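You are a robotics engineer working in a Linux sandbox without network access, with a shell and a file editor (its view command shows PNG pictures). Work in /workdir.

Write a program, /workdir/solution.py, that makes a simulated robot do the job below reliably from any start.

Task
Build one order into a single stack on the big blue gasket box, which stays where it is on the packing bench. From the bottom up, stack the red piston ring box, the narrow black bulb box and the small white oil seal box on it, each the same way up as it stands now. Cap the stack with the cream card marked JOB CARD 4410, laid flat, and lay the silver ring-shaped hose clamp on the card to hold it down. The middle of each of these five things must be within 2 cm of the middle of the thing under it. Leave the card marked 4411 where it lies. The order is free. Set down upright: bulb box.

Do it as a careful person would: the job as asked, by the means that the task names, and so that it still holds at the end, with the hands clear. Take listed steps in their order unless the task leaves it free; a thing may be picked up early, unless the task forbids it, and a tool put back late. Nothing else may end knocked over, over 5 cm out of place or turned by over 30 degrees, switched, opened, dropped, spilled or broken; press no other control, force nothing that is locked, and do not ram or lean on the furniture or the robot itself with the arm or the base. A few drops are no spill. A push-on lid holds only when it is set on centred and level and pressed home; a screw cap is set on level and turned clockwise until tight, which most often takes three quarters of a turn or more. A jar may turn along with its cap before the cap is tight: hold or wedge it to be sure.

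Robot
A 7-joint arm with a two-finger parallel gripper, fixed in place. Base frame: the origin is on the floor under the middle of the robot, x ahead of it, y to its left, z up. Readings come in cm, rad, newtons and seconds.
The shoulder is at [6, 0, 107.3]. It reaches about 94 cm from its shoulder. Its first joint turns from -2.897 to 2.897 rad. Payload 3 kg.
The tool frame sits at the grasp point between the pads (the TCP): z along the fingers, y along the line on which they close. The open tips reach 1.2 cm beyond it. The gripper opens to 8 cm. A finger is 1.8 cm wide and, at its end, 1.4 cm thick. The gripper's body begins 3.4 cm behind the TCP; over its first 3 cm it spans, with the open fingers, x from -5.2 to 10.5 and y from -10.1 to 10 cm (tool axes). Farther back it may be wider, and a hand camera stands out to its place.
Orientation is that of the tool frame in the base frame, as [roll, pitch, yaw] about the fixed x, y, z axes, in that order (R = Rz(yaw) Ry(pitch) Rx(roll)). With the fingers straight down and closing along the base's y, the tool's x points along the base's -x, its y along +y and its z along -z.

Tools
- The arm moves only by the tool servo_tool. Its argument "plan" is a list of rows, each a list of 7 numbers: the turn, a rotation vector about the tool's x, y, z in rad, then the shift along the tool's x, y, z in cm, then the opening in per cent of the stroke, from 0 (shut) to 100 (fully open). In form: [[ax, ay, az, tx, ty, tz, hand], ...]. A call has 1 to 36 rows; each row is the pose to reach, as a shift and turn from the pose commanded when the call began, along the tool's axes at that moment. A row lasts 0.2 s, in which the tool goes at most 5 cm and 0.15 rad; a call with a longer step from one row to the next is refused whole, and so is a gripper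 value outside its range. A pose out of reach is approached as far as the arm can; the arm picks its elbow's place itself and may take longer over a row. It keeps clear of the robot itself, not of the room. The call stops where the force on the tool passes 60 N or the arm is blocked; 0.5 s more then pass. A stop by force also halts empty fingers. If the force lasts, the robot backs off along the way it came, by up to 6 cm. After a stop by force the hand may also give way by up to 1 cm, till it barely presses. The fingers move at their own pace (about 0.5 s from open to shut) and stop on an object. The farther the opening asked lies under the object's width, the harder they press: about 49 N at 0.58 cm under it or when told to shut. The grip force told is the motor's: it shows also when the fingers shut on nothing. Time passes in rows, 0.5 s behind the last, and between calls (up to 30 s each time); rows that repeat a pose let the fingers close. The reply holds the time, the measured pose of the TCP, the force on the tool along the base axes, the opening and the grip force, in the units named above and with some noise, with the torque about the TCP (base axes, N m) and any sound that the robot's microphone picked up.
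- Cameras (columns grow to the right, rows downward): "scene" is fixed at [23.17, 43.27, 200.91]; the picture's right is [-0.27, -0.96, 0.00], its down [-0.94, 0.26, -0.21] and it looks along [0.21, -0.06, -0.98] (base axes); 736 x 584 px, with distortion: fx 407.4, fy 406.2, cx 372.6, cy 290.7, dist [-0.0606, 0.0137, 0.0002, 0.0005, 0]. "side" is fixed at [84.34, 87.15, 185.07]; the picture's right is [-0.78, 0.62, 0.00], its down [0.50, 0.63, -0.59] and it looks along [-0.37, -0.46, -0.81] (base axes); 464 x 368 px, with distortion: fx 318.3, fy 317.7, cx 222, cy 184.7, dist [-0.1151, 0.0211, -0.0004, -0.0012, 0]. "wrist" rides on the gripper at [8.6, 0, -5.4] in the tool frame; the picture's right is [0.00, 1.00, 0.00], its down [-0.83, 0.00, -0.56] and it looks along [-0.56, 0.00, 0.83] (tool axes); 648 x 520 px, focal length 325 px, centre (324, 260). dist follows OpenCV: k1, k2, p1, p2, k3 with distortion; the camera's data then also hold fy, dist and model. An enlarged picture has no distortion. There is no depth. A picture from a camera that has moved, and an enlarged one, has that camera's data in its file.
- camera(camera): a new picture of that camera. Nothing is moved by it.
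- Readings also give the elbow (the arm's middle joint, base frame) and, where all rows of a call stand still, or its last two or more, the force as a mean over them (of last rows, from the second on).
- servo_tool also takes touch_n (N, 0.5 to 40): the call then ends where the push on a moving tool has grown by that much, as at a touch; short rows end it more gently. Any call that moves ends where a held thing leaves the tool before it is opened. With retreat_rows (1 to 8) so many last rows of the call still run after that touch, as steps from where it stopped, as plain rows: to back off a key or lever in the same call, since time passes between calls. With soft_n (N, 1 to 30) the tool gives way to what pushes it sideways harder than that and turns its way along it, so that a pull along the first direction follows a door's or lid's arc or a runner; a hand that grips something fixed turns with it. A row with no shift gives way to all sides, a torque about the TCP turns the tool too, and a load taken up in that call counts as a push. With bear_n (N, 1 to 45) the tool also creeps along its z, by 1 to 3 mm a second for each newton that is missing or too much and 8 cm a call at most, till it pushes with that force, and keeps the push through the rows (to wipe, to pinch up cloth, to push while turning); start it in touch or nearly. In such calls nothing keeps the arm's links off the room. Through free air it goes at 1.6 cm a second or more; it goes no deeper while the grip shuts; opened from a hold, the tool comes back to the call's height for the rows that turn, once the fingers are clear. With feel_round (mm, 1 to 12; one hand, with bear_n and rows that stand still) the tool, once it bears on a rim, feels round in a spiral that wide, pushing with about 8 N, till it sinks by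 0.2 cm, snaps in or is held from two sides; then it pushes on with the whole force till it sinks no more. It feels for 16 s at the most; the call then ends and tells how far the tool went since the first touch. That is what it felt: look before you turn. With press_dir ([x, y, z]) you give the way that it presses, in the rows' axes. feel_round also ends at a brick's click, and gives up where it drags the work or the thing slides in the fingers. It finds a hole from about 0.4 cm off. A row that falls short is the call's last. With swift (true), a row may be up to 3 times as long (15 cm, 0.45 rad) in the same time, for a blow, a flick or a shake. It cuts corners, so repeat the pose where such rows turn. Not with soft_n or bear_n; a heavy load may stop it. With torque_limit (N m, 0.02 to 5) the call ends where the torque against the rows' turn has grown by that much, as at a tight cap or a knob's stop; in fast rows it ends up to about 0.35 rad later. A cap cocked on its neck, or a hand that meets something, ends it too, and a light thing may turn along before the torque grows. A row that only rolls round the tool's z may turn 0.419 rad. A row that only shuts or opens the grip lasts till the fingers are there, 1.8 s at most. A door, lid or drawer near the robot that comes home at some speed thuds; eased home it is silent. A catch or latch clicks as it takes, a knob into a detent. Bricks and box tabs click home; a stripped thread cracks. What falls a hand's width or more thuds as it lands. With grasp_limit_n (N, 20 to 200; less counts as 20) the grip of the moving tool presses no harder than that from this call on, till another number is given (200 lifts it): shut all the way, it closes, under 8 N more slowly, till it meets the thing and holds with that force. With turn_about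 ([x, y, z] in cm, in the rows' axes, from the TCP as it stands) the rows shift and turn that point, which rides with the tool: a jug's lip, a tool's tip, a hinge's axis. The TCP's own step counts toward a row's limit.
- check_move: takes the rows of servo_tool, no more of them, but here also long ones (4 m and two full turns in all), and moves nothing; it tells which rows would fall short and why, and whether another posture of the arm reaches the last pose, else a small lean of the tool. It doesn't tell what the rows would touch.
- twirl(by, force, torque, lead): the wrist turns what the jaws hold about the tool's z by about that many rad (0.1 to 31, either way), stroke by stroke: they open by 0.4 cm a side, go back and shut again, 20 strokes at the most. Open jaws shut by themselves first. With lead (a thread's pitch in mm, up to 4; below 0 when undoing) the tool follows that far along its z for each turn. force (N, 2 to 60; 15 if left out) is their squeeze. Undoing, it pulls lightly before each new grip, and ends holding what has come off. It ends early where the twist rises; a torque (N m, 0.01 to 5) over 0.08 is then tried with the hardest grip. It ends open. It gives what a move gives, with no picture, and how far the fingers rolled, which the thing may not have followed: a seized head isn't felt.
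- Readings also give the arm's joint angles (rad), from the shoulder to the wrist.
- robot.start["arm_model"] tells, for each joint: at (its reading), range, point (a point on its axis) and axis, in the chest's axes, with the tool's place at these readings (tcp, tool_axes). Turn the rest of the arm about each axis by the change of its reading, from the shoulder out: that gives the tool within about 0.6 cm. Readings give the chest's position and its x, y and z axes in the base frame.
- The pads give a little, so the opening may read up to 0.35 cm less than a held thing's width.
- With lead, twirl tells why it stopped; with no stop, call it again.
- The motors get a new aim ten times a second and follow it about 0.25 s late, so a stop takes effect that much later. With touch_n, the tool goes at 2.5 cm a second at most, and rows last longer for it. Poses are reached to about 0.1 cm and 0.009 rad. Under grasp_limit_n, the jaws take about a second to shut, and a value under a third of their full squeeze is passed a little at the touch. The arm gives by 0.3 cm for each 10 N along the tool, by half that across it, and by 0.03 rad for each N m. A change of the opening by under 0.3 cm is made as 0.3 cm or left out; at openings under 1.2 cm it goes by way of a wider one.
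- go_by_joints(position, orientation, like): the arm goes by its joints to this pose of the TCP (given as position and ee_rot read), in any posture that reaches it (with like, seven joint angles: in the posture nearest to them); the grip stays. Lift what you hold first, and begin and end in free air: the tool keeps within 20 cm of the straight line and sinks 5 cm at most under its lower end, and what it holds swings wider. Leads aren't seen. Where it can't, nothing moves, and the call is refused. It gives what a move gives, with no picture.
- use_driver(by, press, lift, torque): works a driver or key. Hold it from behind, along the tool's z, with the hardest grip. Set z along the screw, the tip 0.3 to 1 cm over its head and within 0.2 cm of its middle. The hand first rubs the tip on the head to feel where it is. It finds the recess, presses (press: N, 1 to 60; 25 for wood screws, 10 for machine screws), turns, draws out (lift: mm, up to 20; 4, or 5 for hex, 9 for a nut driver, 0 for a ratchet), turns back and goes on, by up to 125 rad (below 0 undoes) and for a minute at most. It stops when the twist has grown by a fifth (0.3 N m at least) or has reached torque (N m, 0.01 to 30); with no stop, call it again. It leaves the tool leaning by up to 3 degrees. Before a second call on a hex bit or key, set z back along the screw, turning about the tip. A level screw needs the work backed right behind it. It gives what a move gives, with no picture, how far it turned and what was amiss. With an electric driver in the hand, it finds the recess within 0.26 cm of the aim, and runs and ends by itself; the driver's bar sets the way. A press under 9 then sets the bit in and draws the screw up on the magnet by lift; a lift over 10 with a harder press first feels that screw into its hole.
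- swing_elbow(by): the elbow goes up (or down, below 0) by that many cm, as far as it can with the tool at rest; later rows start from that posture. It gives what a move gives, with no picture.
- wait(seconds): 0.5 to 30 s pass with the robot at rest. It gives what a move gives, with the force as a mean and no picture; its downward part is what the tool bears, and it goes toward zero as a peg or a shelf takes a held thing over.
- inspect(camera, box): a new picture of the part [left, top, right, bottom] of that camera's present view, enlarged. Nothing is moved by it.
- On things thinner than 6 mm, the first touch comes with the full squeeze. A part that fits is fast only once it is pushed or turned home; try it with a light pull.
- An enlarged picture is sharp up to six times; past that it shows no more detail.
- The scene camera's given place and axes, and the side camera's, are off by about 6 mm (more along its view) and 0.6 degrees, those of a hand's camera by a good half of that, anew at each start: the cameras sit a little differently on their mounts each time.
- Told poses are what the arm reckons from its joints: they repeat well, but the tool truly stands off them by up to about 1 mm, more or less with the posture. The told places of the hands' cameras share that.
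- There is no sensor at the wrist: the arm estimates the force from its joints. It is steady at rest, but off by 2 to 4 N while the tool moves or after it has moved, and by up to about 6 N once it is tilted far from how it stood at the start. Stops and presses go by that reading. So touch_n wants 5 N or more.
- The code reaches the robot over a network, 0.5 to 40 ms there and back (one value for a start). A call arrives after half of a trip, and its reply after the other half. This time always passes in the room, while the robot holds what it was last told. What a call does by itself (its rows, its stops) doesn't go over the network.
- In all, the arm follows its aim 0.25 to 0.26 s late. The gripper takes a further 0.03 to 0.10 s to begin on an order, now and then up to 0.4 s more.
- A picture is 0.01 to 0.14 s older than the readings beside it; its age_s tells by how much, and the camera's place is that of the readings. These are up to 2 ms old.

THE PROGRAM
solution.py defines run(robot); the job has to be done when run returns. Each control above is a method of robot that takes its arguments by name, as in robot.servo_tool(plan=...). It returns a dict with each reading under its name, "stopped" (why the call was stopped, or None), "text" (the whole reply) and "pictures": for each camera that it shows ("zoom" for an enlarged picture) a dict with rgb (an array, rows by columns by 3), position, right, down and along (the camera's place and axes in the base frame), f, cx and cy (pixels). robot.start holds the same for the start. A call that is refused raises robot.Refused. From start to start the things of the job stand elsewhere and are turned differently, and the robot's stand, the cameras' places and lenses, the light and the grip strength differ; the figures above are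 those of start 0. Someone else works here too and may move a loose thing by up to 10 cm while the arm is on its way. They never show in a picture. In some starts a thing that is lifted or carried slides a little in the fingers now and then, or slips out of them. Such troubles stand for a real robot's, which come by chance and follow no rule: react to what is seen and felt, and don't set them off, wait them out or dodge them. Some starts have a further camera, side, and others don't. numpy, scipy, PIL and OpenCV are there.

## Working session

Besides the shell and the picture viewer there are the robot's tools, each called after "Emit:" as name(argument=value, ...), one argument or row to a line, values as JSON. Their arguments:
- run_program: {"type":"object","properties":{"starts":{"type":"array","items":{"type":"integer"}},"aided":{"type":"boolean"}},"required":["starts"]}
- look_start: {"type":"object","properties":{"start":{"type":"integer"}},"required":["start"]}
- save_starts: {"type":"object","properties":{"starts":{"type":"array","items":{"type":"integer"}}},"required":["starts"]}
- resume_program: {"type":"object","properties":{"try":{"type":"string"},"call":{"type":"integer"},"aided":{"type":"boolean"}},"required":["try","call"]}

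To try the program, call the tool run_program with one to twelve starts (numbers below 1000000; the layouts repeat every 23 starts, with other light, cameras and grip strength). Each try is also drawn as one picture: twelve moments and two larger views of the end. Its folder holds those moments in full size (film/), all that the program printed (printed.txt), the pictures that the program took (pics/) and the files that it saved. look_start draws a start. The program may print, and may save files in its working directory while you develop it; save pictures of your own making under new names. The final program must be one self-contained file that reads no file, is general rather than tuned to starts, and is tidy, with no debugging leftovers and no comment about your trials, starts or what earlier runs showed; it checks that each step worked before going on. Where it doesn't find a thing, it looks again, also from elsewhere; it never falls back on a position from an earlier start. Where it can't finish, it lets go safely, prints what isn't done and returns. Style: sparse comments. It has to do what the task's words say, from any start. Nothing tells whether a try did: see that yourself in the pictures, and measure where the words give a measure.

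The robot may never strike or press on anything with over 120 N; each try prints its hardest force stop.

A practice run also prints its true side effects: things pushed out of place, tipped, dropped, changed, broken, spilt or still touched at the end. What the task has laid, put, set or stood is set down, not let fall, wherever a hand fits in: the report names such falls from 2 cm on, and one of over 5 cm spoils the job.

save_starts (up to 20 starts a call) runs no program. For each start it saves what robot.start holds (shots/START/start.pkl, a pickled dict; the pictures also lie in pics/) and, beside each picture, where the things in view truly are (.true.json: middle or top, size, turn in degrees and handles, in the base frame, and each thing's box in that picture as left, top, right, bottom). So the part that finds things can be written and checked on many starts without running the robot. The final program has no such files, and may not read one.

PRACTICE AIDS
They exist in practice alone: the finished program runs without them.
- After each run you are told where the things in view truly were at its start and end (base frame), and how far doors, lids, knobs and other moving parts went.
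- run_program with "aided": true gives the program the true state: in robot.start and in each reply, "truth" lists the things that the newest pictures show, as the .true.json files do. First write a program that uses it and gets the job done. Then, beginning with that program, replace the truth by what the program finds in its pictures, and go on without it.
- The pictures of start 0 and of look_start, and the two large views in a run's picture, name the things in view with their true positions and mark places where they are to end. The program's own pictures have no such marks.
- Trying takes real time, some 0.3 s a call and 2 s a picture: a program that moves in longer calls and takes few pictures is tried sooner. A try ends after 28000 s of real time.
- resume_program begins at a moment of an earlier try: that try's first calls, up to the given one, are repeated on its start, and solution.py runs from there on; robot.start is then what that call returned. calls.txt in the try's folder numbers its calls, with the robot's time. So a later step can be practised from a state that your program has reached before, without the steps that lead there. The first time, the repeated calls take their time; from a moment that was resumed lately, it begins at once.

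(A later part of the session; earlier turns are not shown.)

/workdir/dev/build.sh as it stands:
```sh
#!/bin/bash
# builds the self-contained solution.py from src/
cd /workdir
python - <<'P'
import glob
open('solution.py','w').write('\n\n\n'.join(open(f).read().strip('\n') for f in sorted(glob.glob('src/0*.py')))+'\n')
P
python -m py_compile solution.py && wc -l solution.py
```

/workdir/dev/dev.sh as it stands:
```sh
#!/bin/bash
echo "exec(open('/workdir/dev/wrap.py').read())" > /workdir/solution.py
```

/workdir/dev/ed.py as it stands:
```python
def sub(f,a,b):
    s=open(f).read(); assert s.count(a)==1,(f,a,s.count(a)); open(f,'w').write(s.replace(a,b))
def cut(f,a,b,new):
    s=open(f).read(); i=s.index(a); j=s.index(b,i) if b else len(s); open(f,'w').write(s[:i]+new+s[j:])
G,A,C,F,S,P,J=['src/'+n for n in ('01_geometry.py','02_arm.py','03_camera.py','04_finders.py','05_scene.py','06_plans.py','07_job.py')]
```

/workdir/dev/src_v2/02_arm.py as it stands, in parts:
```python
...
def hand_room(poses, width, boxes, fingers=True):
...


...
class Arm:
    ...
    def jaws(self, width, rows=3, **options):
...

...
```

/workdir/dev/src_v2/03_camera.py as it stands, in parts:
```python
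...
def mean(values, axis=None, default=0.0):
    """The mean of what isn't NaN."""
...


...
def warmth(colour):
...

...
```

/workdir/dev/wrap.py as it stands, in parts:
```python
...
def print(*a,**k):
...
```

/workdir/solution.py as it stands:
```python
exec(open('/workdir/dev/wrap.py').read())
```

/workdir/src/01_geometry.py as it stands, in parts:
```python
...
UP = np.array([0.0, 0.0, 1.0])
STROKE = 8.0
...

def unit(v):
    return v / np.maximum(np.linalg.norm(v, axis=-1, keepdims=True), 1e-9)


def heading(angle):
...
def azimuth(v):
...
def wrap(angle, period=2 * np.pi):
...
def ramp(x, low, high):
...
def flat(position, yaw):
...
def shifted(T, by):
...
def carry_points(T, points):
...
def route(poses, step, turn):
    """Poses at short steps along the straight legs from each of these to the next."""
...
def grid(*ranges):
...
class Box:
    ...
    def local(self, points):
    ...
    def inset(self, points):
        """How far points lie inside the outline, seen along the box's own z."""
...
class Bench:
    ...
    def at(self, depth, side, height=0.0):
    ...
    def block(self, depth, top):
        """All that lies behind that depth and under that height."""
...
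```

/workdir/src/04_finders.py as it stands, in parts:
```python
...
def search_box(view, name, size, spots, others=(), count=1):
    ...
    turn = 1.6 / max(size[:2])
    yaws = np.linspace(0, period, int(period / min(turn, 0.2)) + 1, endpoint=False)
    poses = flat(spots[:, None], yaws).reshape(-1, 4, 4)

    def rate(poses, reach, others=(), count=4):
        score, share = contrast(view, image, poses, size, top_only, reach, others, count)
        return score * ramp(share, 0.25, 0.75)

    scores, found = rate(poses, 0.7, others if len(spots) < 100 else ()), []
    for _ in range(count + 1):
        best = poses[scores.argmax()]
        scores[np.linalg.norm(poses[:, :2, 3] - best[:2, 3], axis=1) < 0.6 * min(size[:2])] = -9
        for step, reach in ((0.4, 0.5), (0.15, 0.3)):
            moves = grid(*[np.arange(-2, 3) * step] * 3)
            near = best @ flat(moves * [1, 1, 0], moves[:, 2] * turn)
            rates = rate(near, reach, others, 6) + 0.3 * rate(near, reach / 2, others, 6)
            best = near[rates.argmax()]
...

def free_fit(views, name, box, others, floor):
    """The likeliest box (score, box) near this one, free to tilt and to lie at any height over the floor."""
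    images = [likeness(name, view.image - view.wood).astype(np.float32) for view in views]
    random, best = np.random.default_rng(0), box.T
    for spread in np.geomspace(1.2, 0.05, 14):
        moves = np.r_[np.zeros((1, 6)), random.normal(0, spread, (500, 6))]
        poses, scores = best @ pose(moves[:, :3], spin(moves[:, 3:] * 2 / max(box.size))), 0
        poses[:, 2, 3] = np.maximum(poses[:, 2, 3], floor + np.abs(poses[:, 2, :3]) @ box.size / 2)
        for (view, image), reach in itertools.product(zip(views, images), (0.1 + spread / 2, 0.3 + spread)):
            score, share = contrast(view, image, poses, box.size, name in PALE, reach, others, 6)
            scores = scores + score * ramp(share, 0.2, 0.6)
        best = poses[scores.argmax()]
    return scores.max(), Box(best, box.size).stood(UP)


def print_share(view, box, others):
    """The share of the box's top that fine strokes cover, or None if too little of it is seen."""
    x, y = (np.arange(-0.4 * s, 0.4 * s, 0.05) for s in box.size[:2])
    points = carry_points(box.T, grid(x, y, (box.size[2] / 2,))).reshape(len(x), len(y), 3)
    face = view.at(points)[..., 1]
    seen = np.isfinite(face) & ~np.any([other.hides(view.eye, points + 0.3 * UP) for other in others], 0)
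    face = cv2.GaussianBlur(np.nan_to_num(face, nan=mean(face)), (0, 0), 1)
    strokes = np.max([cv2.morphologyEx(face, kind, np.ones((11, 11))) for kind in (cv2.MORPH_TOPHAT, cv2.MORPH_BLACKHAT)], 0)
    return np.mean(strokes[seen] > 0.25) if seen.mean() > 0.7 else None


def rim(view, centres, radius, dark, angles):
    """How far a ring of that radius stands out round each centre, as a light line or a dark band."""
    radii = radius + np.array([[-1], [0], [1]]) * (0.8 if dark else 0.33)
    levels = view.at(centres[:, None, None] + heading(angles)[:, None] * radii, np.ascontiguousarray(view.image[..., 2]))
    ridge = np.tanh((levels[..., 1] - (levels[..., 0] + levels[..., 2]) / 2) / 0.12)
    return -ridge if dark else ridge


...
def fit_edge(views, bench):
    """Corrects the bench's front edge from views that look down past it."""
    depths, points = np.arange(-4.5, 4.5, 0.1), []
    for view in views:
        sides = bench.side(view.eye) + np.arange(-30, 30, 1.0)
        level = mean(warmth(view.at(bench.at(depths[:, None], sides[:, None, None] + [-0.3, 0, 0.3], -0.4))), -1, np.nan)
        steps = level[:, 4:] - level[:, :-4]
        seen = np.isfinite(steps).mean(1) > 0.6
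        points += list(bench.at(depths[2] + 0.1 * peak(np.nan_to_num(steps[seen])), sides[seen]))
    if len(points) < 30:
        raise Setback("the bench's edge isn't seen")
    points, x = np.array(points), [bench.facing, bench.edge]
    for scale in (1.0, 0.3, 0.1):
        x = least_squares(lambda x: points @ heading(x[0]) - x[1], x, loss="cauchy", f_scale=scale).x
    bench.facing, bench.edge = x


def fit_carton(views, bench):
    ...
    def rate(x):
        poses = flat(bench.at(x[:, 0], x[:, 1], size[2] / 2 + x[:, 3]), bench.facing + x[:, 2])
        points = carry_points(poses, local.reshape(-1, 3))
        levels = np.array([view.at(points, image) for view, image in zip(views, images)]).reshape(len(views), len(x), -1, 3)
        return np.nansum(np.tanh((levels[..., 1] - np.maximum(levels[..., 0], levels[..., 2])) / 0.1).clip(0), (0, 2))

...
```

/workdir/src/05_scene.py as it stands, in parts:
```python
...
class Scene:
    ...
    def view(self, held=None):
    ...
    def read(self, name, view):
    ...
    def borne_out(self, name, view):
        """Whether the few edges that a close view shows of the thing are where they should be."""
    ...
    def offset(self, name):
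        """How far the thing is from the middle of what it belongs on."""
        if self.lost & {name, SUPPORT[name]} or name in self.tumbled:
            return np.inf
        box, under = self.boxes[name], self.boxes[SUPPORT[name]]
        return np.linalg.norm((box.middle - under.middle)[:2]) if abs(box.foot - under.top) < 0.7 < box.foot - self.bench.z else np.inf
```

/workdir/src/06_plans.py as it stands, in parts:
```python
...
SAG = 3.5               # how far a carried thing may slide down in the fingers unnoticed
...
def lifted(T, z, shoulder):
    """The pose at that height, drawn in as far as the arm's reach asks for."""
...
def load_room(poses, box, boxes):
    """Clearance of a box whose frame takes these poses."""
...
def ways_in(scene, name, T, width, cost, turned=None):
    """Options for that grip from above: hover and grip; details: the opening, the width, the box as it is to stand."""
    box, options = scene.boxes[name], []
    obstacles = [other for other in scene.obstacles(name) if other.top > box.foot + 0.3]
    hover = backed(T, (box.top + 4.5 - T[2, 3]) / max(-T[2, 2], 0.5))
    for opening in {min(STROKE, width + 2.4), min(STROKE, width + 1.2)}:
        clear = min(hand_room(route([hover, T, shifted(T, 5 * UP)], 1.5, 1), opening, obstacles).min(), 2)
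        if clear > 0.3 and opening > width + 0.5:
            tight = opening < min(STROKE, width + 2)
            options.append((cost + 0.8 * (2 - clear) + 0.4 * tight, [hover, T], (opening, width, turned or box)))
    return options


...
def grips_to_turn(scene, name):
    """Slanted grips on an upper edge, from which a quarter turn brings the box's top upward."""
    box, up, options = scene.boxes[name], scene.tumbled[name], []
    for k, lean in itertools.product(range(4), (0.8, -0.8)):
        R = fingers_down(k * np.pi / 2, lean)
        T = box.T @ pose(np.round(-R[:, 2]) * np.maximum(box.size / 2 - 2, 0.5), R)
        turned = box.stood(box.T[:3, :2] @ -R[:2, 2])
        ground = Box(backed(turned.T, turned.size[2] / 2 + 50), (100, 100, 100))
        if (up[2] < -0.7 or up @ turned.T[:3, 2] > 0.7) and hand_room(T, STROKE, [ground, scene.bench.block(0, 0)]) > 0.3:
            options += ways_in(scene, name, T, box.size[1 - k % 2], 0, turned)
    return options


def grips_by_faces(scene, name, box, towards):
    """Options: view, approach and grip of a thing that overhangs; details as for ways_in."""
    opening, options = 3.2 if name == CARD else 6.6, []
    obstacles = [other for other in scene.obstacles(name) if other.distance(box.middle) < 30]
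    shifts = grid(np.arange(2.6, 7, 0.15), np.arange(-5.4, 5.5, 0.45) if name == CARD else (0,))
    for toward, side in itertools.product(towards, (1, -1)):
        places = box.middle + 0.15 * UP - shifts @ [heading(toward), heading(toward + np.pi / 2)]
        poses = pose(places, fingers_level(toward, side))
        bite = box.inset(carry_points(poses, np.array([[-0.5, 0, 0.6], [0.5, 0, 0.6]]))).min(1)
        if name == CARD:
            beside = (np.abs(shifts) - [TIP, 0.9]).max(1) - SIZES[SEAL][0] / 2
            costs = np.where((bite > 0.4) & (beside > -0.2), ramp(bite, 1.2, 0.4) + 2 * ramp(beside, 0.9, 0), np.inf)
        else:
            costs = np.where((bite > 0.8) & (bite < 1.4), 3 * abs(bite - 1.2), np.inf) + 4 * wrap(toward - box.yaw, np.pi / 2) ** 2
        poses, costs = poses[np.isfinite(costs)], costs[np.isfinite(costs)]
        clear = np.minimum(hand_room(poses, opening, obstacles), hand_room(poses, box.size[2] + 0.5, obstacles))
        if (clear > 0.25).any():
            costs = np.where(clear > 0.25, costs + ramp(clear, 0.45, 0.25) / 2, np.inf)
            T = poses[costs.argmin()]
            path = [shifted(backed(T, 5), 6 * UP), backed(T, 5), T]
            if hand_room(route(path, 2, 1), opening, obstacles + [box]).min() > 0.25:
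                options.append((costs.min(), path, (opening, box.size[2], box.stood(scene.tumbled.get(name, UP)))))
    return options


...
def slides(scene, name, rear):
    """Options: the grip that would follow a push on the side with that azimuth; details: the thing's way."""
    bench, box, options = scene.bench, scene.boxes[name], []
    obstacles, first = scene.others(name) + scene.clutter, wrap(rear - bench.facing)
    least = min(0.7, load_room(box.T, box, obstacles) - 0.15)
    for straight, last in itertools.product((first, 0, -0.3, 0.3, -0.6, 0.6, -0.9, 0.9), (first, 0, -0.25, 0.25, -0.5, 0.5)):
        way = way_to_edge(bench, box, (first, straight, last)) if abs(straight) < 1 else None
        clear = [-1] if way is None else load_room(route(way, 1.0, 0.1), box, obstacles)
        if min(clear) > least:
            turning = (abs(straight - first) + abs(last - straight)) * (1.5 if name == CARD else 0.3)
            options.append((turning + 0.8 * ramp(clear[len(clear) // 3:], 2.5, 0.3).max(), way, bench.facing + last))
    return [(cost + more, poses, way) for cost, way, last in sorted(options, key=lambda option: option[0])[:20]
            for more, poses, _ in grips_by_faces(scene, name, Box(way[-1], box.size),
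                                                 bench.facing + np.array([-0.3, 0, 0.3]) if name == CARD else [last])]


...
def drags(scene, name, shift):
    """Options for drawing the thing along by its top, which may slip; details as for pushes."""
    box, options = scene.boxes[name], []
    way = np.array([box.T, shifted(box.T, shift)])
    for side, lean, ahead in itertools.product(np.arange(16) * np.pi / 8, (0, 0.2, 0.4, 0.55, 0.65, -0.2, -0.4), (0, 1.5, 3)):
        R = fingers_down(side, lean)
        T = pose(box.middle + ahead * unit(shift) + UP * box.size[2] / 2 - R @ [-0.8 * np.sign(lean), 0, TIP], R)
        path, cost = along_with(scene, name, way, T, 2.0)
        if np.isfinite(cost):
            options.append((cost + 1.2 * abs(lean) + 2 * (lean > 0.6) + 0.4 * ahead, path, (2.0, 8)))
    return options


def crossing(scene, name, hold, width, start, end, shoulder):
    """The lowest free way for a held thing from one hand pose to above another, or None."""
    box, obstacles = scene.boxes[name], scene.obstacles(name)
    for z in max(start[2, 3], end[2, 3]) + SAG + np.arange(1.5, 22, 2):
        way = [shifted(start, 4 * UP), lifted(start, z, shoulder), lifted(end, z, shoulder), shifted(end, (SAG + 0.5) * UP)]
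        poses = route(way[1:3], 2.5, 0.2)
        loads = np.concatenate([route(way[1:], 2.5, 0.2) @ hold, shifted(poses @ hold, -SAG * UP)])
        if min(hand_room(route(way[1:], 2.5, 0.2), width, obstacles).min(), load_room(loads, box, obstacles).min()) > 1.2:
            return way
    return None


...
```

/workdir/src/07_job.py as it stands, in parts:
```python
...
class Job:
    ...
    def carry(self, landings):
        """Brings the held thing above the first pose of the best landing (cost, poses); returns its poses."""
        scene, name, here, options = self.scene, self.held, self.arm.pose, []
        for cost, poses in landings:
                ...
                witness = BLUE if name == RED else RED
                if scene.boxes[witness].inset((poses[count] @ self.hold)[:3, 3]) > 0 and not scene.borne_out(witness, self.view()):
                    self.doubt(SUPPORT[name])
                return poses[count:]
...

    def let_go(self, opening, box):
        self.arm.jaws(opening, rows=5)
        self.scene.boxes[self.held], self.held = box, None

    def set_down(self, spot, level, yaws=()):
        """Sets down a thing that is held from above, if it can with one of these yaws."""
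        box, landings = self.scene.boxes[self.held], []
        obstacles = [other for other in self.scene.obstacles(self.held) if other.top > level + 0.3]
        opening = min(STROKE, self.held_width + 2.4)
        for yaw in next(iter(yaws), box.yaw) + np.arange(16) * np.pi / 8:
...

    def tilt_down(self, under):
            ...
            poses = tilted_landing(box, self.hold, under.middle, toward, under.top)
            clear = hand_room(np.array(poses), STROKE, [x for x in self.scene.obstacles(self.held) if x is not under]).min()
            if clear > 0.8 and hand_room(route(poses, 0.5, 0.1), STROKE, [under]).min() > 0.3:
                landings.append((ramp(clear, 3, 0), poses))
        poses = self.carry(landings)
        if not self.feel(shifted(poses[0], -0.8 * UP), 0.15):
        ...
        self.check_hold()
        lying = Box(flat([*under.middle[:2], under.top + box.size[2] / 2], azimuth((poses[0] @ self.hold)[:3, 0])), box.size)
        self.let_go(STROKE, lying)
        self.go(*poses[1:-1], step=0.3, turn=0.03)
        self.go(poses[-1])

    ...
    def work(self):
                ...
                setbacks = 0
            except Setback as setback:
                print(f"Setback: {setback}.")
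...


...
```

View /workdir/v/a.png

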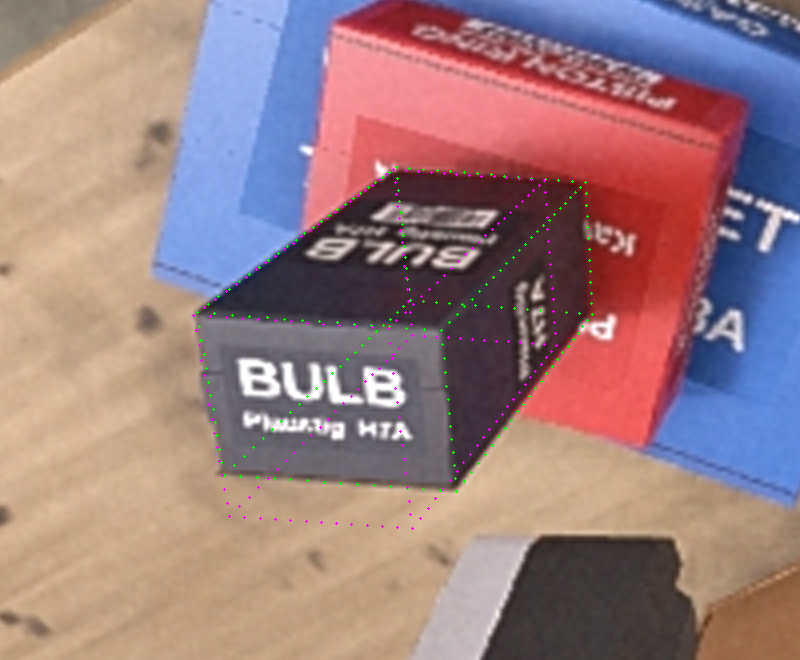

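```bash
cd /workdir && cat > /tmp/e.py <<'E'
exec(open('dev/ed.py').read())
cut(F,"    scores, found = rate(poses, 0.7, others","\n\n\ndef free_fit",'''    def polish(best):
        for step, reach in ((0.4, 0.5), (0.15, 0.3)):
            moves = grid(*[np.arange(-2, 3) * step] * 3)
            near = best @ flat(moves * [1, 1, 0], moves[:, 2] * turn)
            rates = rate(near, reach, others, 6) + 0.3 * rate(near, reach / 2, others, 6)
            best = near[rates.argmax()]
        return rates.max() / 1.3, Box(best, size)

    scores, found = rate(poses, 0.7, others if len(spots) < 100 else ()), []
    for _ in range(count + 1):
        start = poses[scores.argmax()]
        scores[np.linalg.norm(poses[:, :2, 3] - start[:2, 3], axis=1) < 0.6 * min(size[:2])] = -9
        found.append(max(map(polish, start @ flat(np.zeros(3), np.arange(0, period, np.pi / 2))), key=first))
    return sorted(found, key=first, reverse=True)[:count]''')
sub(G,'''def unit(v):''','''def first(items):
    return items[0]


def unit(v):''')
sub(J,'''        self.arm.jaws(opening, rows=5)
        self.scene.boxes[self.held], self.held = box, None''','''        self.arm.jaws(opening, rows=5)
        self.scene.lost.add(self.held)
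        self.scene.boxes[self.held], self.held = box, None''')
sub(J,'''                landings.append((ramp(clear, 3, 0), poses))
        poses = self.carry(landings)''','''                askew = 1.5 * ramp(abs(wrap(toward - under.yaw, np.pi / 2)), 0.15, 0.5)
                landings.append((askew + ramp(clear, 3, 0), poses))
        poses = self.carry(landings)''')
E
python /tmp/e.py; grep -n "first\b" src/*.py | grep -v '"""' | cut -c1-140; grep -n "key=lambda" src/*.py | cut -c1-60
```

```text
src/01_geometry.py:34:def first(items):
src/02_arm.py:91:        worst, first = np.zeros(len(q)), None
src/02_arm.py:95:            first = q if first is None else first
src/02_arm.py:98:            which, q, worst, first = which[keep], q[keep], worst[keep], first[keep]
src/02_arm.py:103:            costs[which[k]], postures[which[k]] = worst[k], first[k]
src/03_camera.py:111:        for T, ray in ((cameras[first], rays), (cameras[second], other_rays)):
src/03_camera.py:120:        first, second, rays, other_rays = found
src/04_finders.py:130:        found.append(max(map(polish, start @ flat(np.zeros(3), np.arange(0, period, np.pi / 2))), key=first))
src/04_finders.py:131:    return sorted(found, key=first, reverse=True)[:count]
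src/06_plans.py:101:    The angles are those of its rear side against the bench's facing: at first, on the straight, and at last.
src/06_plans.py:103:    first, last = (np.linspace(a, b, int(abs(b - a) * TURN_RADIUS + 1.99)) for a, b in zip(angles, angles[1:]))
src/06_plans.py:104:    turns = np.r_[first, last]
src/06_plans.py:106:    lengths[len(first) - 1] = (bench.depth(box.middle) - OVERHANG_DEPTH - lengths @ np.cos(between)) / np.cos(angles[1])
src/06_plans.py:116:    obstacles, first = scene.others(name) + scene.clutter, wrap(rear - bench.facing)
src/06_plans.py:118:    for straight, last in itertools.product((first, 0, -0.3, 0.3, -0.6, 0.6, -0.9, 0.9), (first, 0, -0.25, 0.25, -0.5, 0
src/06_plans.py:119:        way = way_to_edge(bench, box, (first, straight, last)) if abs(straight) < 1 else None
src/06_plans.py:122:            turning = (abs(straight - first) + abs(last - straight)) * (1.5 if name == CARD else 0.3)
src/02_arm.py:108:        options, found = sorted(options, k
src/02_arm.py:118:            found.sort(key=lambda option: 
src/04_finders.py:202:    ink = max(inks, key=lambda ink: np
src/05_scene.py:89:        score, box = max(found, key=lambd
src/05_scene.py:103:        return max(rated, key=lambda ite
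src/05_scene.py:118:        self.boxes[name] = max(fits, key
src/05_scene.py:124:        foot = min(levels, key=lambda le
src/05_scene.py:136:        score, box = max(found, key=lamb
src/05_scene.py:192:        return max(above, key=lambda oth
src/06_plans.py:124:    return [(cost + more, poses, way) fo
```

```bash
cd /workdir && cat > /tmp/e.py <<'E'
exec(open('dev/ed.py').read())
sub(G,'''def first(items):
    return items[0]
''','''def rank(candidate):
    return candidate[0]
''')
import re
for f in (A,F,S,P,J):
    s=open(f).read(); s=s.replace('key=first','key=rank'); s=re.sub(r'key=lambda (item|option): \1\[0\]','key=rank',s); open(f,'w').write(s)
E
python /tmp/e.py; cat src/03_camera.py; awk 'length>120{print FILENAME": "FNR": "length}' src/*.py; python -m pyflakes --version
```

```text
# ---------------------------------------------------------------- pictures

CAMERA = np.array([8.6, 0.0, -5.4])     # the hand camera's place in the tool frame


class View:
    """A picture in log RGB; what the fingers cover is NaN."""

    def __init__(self, picture, tool=None, width=0.0, mount=np.eye(4)):
        self.told = pose(picture["position"], np.transpose([picture[k] for k in ("right", "down", "along")]))
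        self.T, self.wood = self.told @ mount, None
        self.focal = np.array([picture["f"], picture.get("fy", picture["f"])])
        self.centre = np.array([picture["cx"], picture["cy"]]) - 0.5
        self.radial = picture.get("dist", (0, 0))[:2]
        self.image = np.log(picture["rgb"].astype(np.float32) + 12)
        if tool is not None:
            y = width / 2
            for side in (-1, 1):
                tip = grid((-1.1, 1.1), (y - 0.2, y + 1.7), (-0.8, 1.4))
                root = grid((-1.5, 1.5), (y + 0.3, y + 3.3), (-3.6,))
                self.cover(carry_points(tool, np.r_[tip, root] * [1, side, 1]))
            self.cover(carry_points(tool, grid((-2.3, 2.3), (-10, 10), (-3.3,))))

    eye = property(lambda self: self.T[:3, 3])

    def hull(self, points):
        return cv2.convexHull(np.clip(self.project(points), -4000, 4000).astype(np.int32))

    def cover(self, points):
        cv2.fillConvexPoly(self.image, self.hull(points), (np.nan,) * 3)

    def project(self, points):
        p = (points - self.eye) @ self.T[:3, :3]
        xy = p[..., :2] / np.maximum(p[..., 2:], 0.01)
        r2 = np.minimum((xy ** 2).sum(-1, keepdims=True), 3)
        return xy * (1 + self.radial[0] * r2 + self.radial[1] * r2 ** 2) * self.focal + self.centre

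    def pixels(self, where, image=None):
        image = self.image if image is None else image
        count = where.size // 2
        rows = np.resize(np.clip(where, -9, 9999).astype(np.float32), (count // 1024 + 1, 1024, 2))
        values = cv2.remap(image, rows, None, cv2.INTER_LINEAR, borderValue=(np.nan,) * 4)
        return values.reshape(-1, *image.shape[2:])[:count].reshape(where.shape[:-1] + image.shape[2:])

    def at(self, points, image=None):
        return self.pixels(self.project(points), image)


def mean(values, axis=None, default=0.0):
    """The mean of what isn't NaN."""
    count = np.isfinite(values).sum(axis)
    return np.where(count > 0, np.nansum(values, axis) / np.maximum(count, 1), default)


def peak(values):
    """Where each row has its maximum, to a fraction of a step."""
    k = np.clip(values.argmax(-1), 1, values.shape[-1] - 2)[..., None]
    a, b, c = (np.take_along_axis(values, k + d, -1)[..., 0] for d in (-1, 0, 1))
    return k[..., 0] + np.clip((c - a) / np.maximum(4 * b - 2 * a - 2 * c, 1e-9), -1, 1)


def warmth(colour):
    return colour[..., 0] - colour[..., 2]


def rough_bench(view, shoulder, z):
    """The front edge is the line where wood begins, going outward from the robot."""
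    image = cv2.blur(warmth(view.image), (5, 5))
    depths, sides, best = np.arange(20.0, 85), np.arange(-100.0, 100, 2), (-np.inf, None)
    for facing in np.radians(np.arange(-180, 180, 1.5)):
        bench = Bench(facing, shoulder @ heading(facing), z)
        values = view.at(bench.at(depths[:, None], sides + bench.side(shoulder)), image)
        steps = np.nansum(np.clip(values[4:] - values[:-4], -0.25, 0.25), 1)
        steps = np.convolve(steps, np.ones(3), "same")
        if steps.max() > best[0]:
            best = steps.max(), Bench(facing, bench.edge + depths[0] + 2 + peak(steps), z)
    return best[1]


def matches(views, bench, reach):
    """Spots of the bench's grain seen in two views: the views' numbers, and the rays in their axes."""
    cell, half = 0.15, 12
    far = half + int(reach / cell)
    sides = [bench.side(view.eye) for view in views]
    origin = np.array([2.0, min(sides) - 25])
    spots = bench.at(np.arange(origin[0], 42, cell)[:, None], np.arange(origin[1], max(sides) + 25, cell))
    maps = [view.at(spots).mean(-1) for view in views]
    usable = [cv2.erode(np.isfinite(m).astype(np.uint8), np.ones((2 * far + 1,) * 2), borderValue=0) for m in maps]
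    maps = [np.nan_to_num(m, nan=mean(m)) for m in maps]
    maps = [cv2.GaussianBlur(m, (0, 0), 0.9) - cv2.GaussianBlur(m, (0, 0), 6) for m in maps]
    found = []
    for i, j in itertools.combinations(range(len(views)), 2):
        corners = cv2.goodFeaturesToTrack(np.tanh(maps[i] * 15), 250, 0.01, 12, mask=usable[i] & usable[j], blockSize=9)
        for c, r in ([] if corners is None else corners[:, 0].astype(int)):
            fit = cv2.matchTemplate(maps[j][r - far:r + far + 1, c - far:c + far + 1],
                                    maps[i][r - half:r + half + 1, c - half:c + half + 1], cv2.TM_CCOEFF_NORMED)
            dr, dc = np.unravel_index(fit.argmax(), fit.shape)
            if fit.max() > 0.75 and 0 < min(dr, dc) and max(dr, dc) < len(fit) - 1:
                shift = np.array([peak(fit[:, dc]), peak(fit[dr])]) - (far - half)
                a, b = spots[r, c], bench.at(*(origin + cell * ([r, c] + shift)))
                found.append((i, j, (a - views[i].eye) @ views[i].T[:3, :3], (b - views[j].eye) @ views[j].T[:3, :3]))
    return [np.array(column) for column in zip(*found)]


def calibrate(views, bench):
    """Finds how the hand camera sits on its mount, and the bench's height; returns the mount."""
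    told, x = np.array([view.told for view in views]), np.r_[np.zeros(6), bench.z]

    def misses(x):
        cameras, hits = told @ pose(x[:3], spin(x[3:6])), []
        for T, ray in ((cameras[first], rays), (cameras[second], other_rays)):
            ray = (T[:, :3, :3] @ ray[..., None])[..., 0]
            hits.append(T[:, :2, 3] + ray[:, :2] * ((x[6] - T[:, 2, 3]) / ray[:, 2])[:, None])
        return hits[0] - hits[1]

    for reach, scales in ((3.5, (1.0, 0.3, 0.1)), (0.6, (0.1, 0.04))):
        found = matches(views, bench, reach)
        if not found:
            raise Setback("the bench's top isn't seen")
        first, second, rays, other_rays = found
        for scale in scales:
            x = least_squares(lambda x: np.r_[misses(x).ravel(), x[:3] * 0.05, x[3:6]], x,
                              loss="cauchy", f_scale=scale, x_scale=[1, 1, 1, .02, .02, .02, 1]).x
        mount, bench.z = pose(x[:3], spin(x[3:6])), x[6]
        for view in views:
            view.T = view.told @ mount
    if (np.linalg.norm(misses(x), axis=1) < 0.1).sum() < 60:
        raise Setback("the views of the bench don't agree")
    return mount
src/04_finders.py: 156: 125
src/04_finders.py: 163: 121
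src/04_finders.py: 218: 121
src/04_finders.py: 242: 124
src/05_scene.py: 199: 135
src/06_plans.py: 68: 122
src/06_plans.py: 86: 131
src/06_plans.py: 118: 125
src/06_plans.py: 179: 126
src/06_plans.py: 192: 124
src/06_plans.py: 195: 122
src/07_job.py: 282: 131
src/07_job.py: 315: 124
src/07_job.py: 323: 125
python3.13: No module named pyflakes
```

```bash
cd /workdir && cat > /tmp/e.py <<'E'
exec(open('dev/ed.py').read())
sub(F,'''    strokes = np.max([cv2.morphologyEx(face, kind, np.ones((11, 11))) for kind in (cv2.MORPH_TOPHAT, cv2.MORPH_BLACKHAT)], 0)
    return np.mean(strokes[seen] > 0.25)''','''    light, dark = (cv2.morphologyEx(face, kind, np.ones((11, 11))) for kind in (cv2.MORPH_TOPHAT, cv2.MORPH_BLACKHAT))
    return np.mean(np.maximum(light, dark)[seen] > 0.25)''')
sub(F,'''    levels = view.at(centres[:, None, None] + heading(angles)[:, None] * radii, np.ascontiguousarray(view.image[..., 2]))
''','''    points = centres[:, None, None] + heading(angles)[:, None] * radii
    levels = view.at(points, np.ascontiguousarray(view.image[..., 2]))
''')
sub(F,'''        level = mean(warmth(view.at(bench.at(depths[:, None], sides[:, None, None] + [-0.3, 0, 0.3], -0.4))), -1, np.nan)
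''','''        strips = bench.at(depths[:, None], sides[:, None, None] + [-0.3, 0, 0.3], -0.4)
        level = mean(warmth(view.at(strips)), -1, np.nan)
''')
sub(F,'''        points = carry_points(poses, local.reshape(-1, 3))
        levels = np.array([view.at(points, image) for view, image in zip(views, images)]).reshape(len(views), len(x), -1, 3)
''','''        points = carry_points(poses, local.reshape(-1, 3)).reshape(len(x), *local.shape)
        levels = np.array([view.at(points, image) for view, image in zip(views, images)])
''')
sub(S,'''        return np.linalg.norm((box.middle - under.middle)[:2]) if abs(box.foot - under.top) < 0.7 < box.foot - self.bench.z else np.inf''',
'''        stacked = abs(box.foot - under.top) < 0.7 and box.foot > self.bench.z + 0.7
        return np.linalg.norm((box.middle - under.middle)[:2]) if stacked else np.inf''')
sub(P,'''        if (up[2] < -0.7 or up @ turned.T[:3, 2] > 0.7) and hand_room(T, STROKE, [ground, scene.bench.block(0, 0)]) > 0.3:
''','''        helps = up[2] < -0.7 or up @ turned.T[:3, 2] > 0.7
        if helps and hand_room(T, STROKE, [ground, scene.bench.block(0, 0)]) > 0.3:
''')
sub(P,'''            costs = np.where((bite > 0.8) & (bite < 1.4), 3 * abs(bite - 1.2), np.inf) + 4 * wrap(toward - box.yaw, np.pi / 2) ** 2
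''','''            askew = wrap(toward - box.yaw, np.pi / 2)
            costs = np.where((bite > 0.8) & (bite < 1.4), 3 * abs(bite - 1.2) + 4 * askew ** 2, np.inf)
''')
sub(P,'''    for straight, last in itertools.product((first, 0, -0.3, 0.3, -0.6, 0.6, -0.9, 0.9), (first, 0, -0.25, 0.25, -0.5, 0.5)):
''','''    for straight, last in grid((first, 0, -0.3, 0.3, -0.6, 0.6, -0.9, 0.9), (first, 0, -0.25, 0.25, -0.5, 0.5)):
''')
sub(P,'''    for side, lean, ahead in itertools.product(np.arange(16) * np.pi / 8, (0, 0.2, 0.4, 0.55, 0.65, -0.2, -0.4), (0, 1.5, 3)):
''','''    for side, lean, ahead in grid(np.arange(16) * np.pi / 8, (0, 0.2, 0.4, 0.55, 0.65, -0.2, -0.4), (0, 1.5, 3)):
''')
cut(P,'''        way = [shifted(start, 4 * UP), lifted(start''','''            return way''','''        way = [shifted(start, 4 * UP), lifted(start, z, shoulder),
               lifted(end, z, shoulder), shifted(end, (SAG + 0.5) * UP)]
        poses, across = route(way[1:], 2.5, 0.2), route(way[1:3], 2.5, 0.2)
        loads = np.concatenate([poses @ hold, shifted(across @ hold, -SAG * UP)])
        if min(hand_room(poses, width, obstacles).min(), load_room(loads, box, obstacles).min()) > 1.2:
''')
sub(J,'''                if scene.boxes[witness].inset((poses[count] @ self.hold)[:3, 3]) > 0 and not scene.borne_out(witness, self.view()):
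''','''                over_stack = scene.boxes[witness].inset((poses[count] @ self.hold)[:3, 3]) > 0
                if over_stack and not scene.borne_out(witness, self.view()):
''')
sub(J,'''        box, landings = self.scene.boxes[self.held], []
        for toward in''','''        box, landings = self.scene.boxes[self.held], []
        obstacles = [other for other in self.scene.obstacles(self.held) if other is not under]
        for toward in''')
sub(J,'''[x for x in self.scene.obstacles(self.held) if x is not under]).min()''','''obstacles).min()''')
sub(J,'''        lying = Box(flat([*under.middle[:2], under.top + box.size[2] / 2], azimuth((poses[0] @ self.hold)[:3, 0])), box.size)
        self.let_go(STROKE, lying)
''','''        lying = flat([*under.middle[:2], under.top + box.size[2] / 2], azimuth((poses[0] @ self.hold)[:3, 0]))
        self.let_go(STROKE, Box(lying, box.size))
''')
sub(J,"except Setback as setback:","except (Setback, ValueError) as setback:")
E
python /tmp/e.py; awk 'length>120{print FILENAME": "FNR": "length}' src/*.py; dev/build.sh
cat > dev/unused.py <<'E'
import ast,collections
src=open('/workdir/solution.py').read(); t=ast.parse(src)
used=collections.Counter([n.id for n in ast.walk(t) if isinstance(n,ast.Name) and isinstance(n.ctx,ast.Load)]+[n.attr for n in ast.walk(t) if isinstance(n,ast.Attribute) and isinstance(n.ctx,ast.Load)])
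for n in ast.walk(t):
    if isinstance(n,(ast.FunctionDef,ast.ClassDef)) and not used[n.name] and not n.name.startswith('__'): print('unused def',n.name)
    if isinstance(n,ast.Attribute) and isinstance(n.ctx,ast.Store) and not used[n.attr]: print('unused attr',n.attr)
    if isinstance(n,ast.FunctionDef):
        L={x.id for x in ast.walk(n) if isinstance(x,ast.Name) and isinstance(x.ctx,ast.Load)}
        for x in {x.id for x in ast.walk(n) if isinstance(x,ast.Name) and isinstance(x.ctx,ast.Store)}|{a.arg for a in n.args.args}:
            if x not in L and x not in('_','self'): print('unused local',n.name,x)
for n in t.body:
    if isinstance(n,ast.Assign):
        for x in ast.walk(n):
            if isinstance(x,ast.Name) and isinstance(x.ctx,ast.Store) and not used[x.id]: print('unused global',x.id)
E
python dev/unused.py; dev/dev.sh
```

```text
1707 solution.py
unused def run
```

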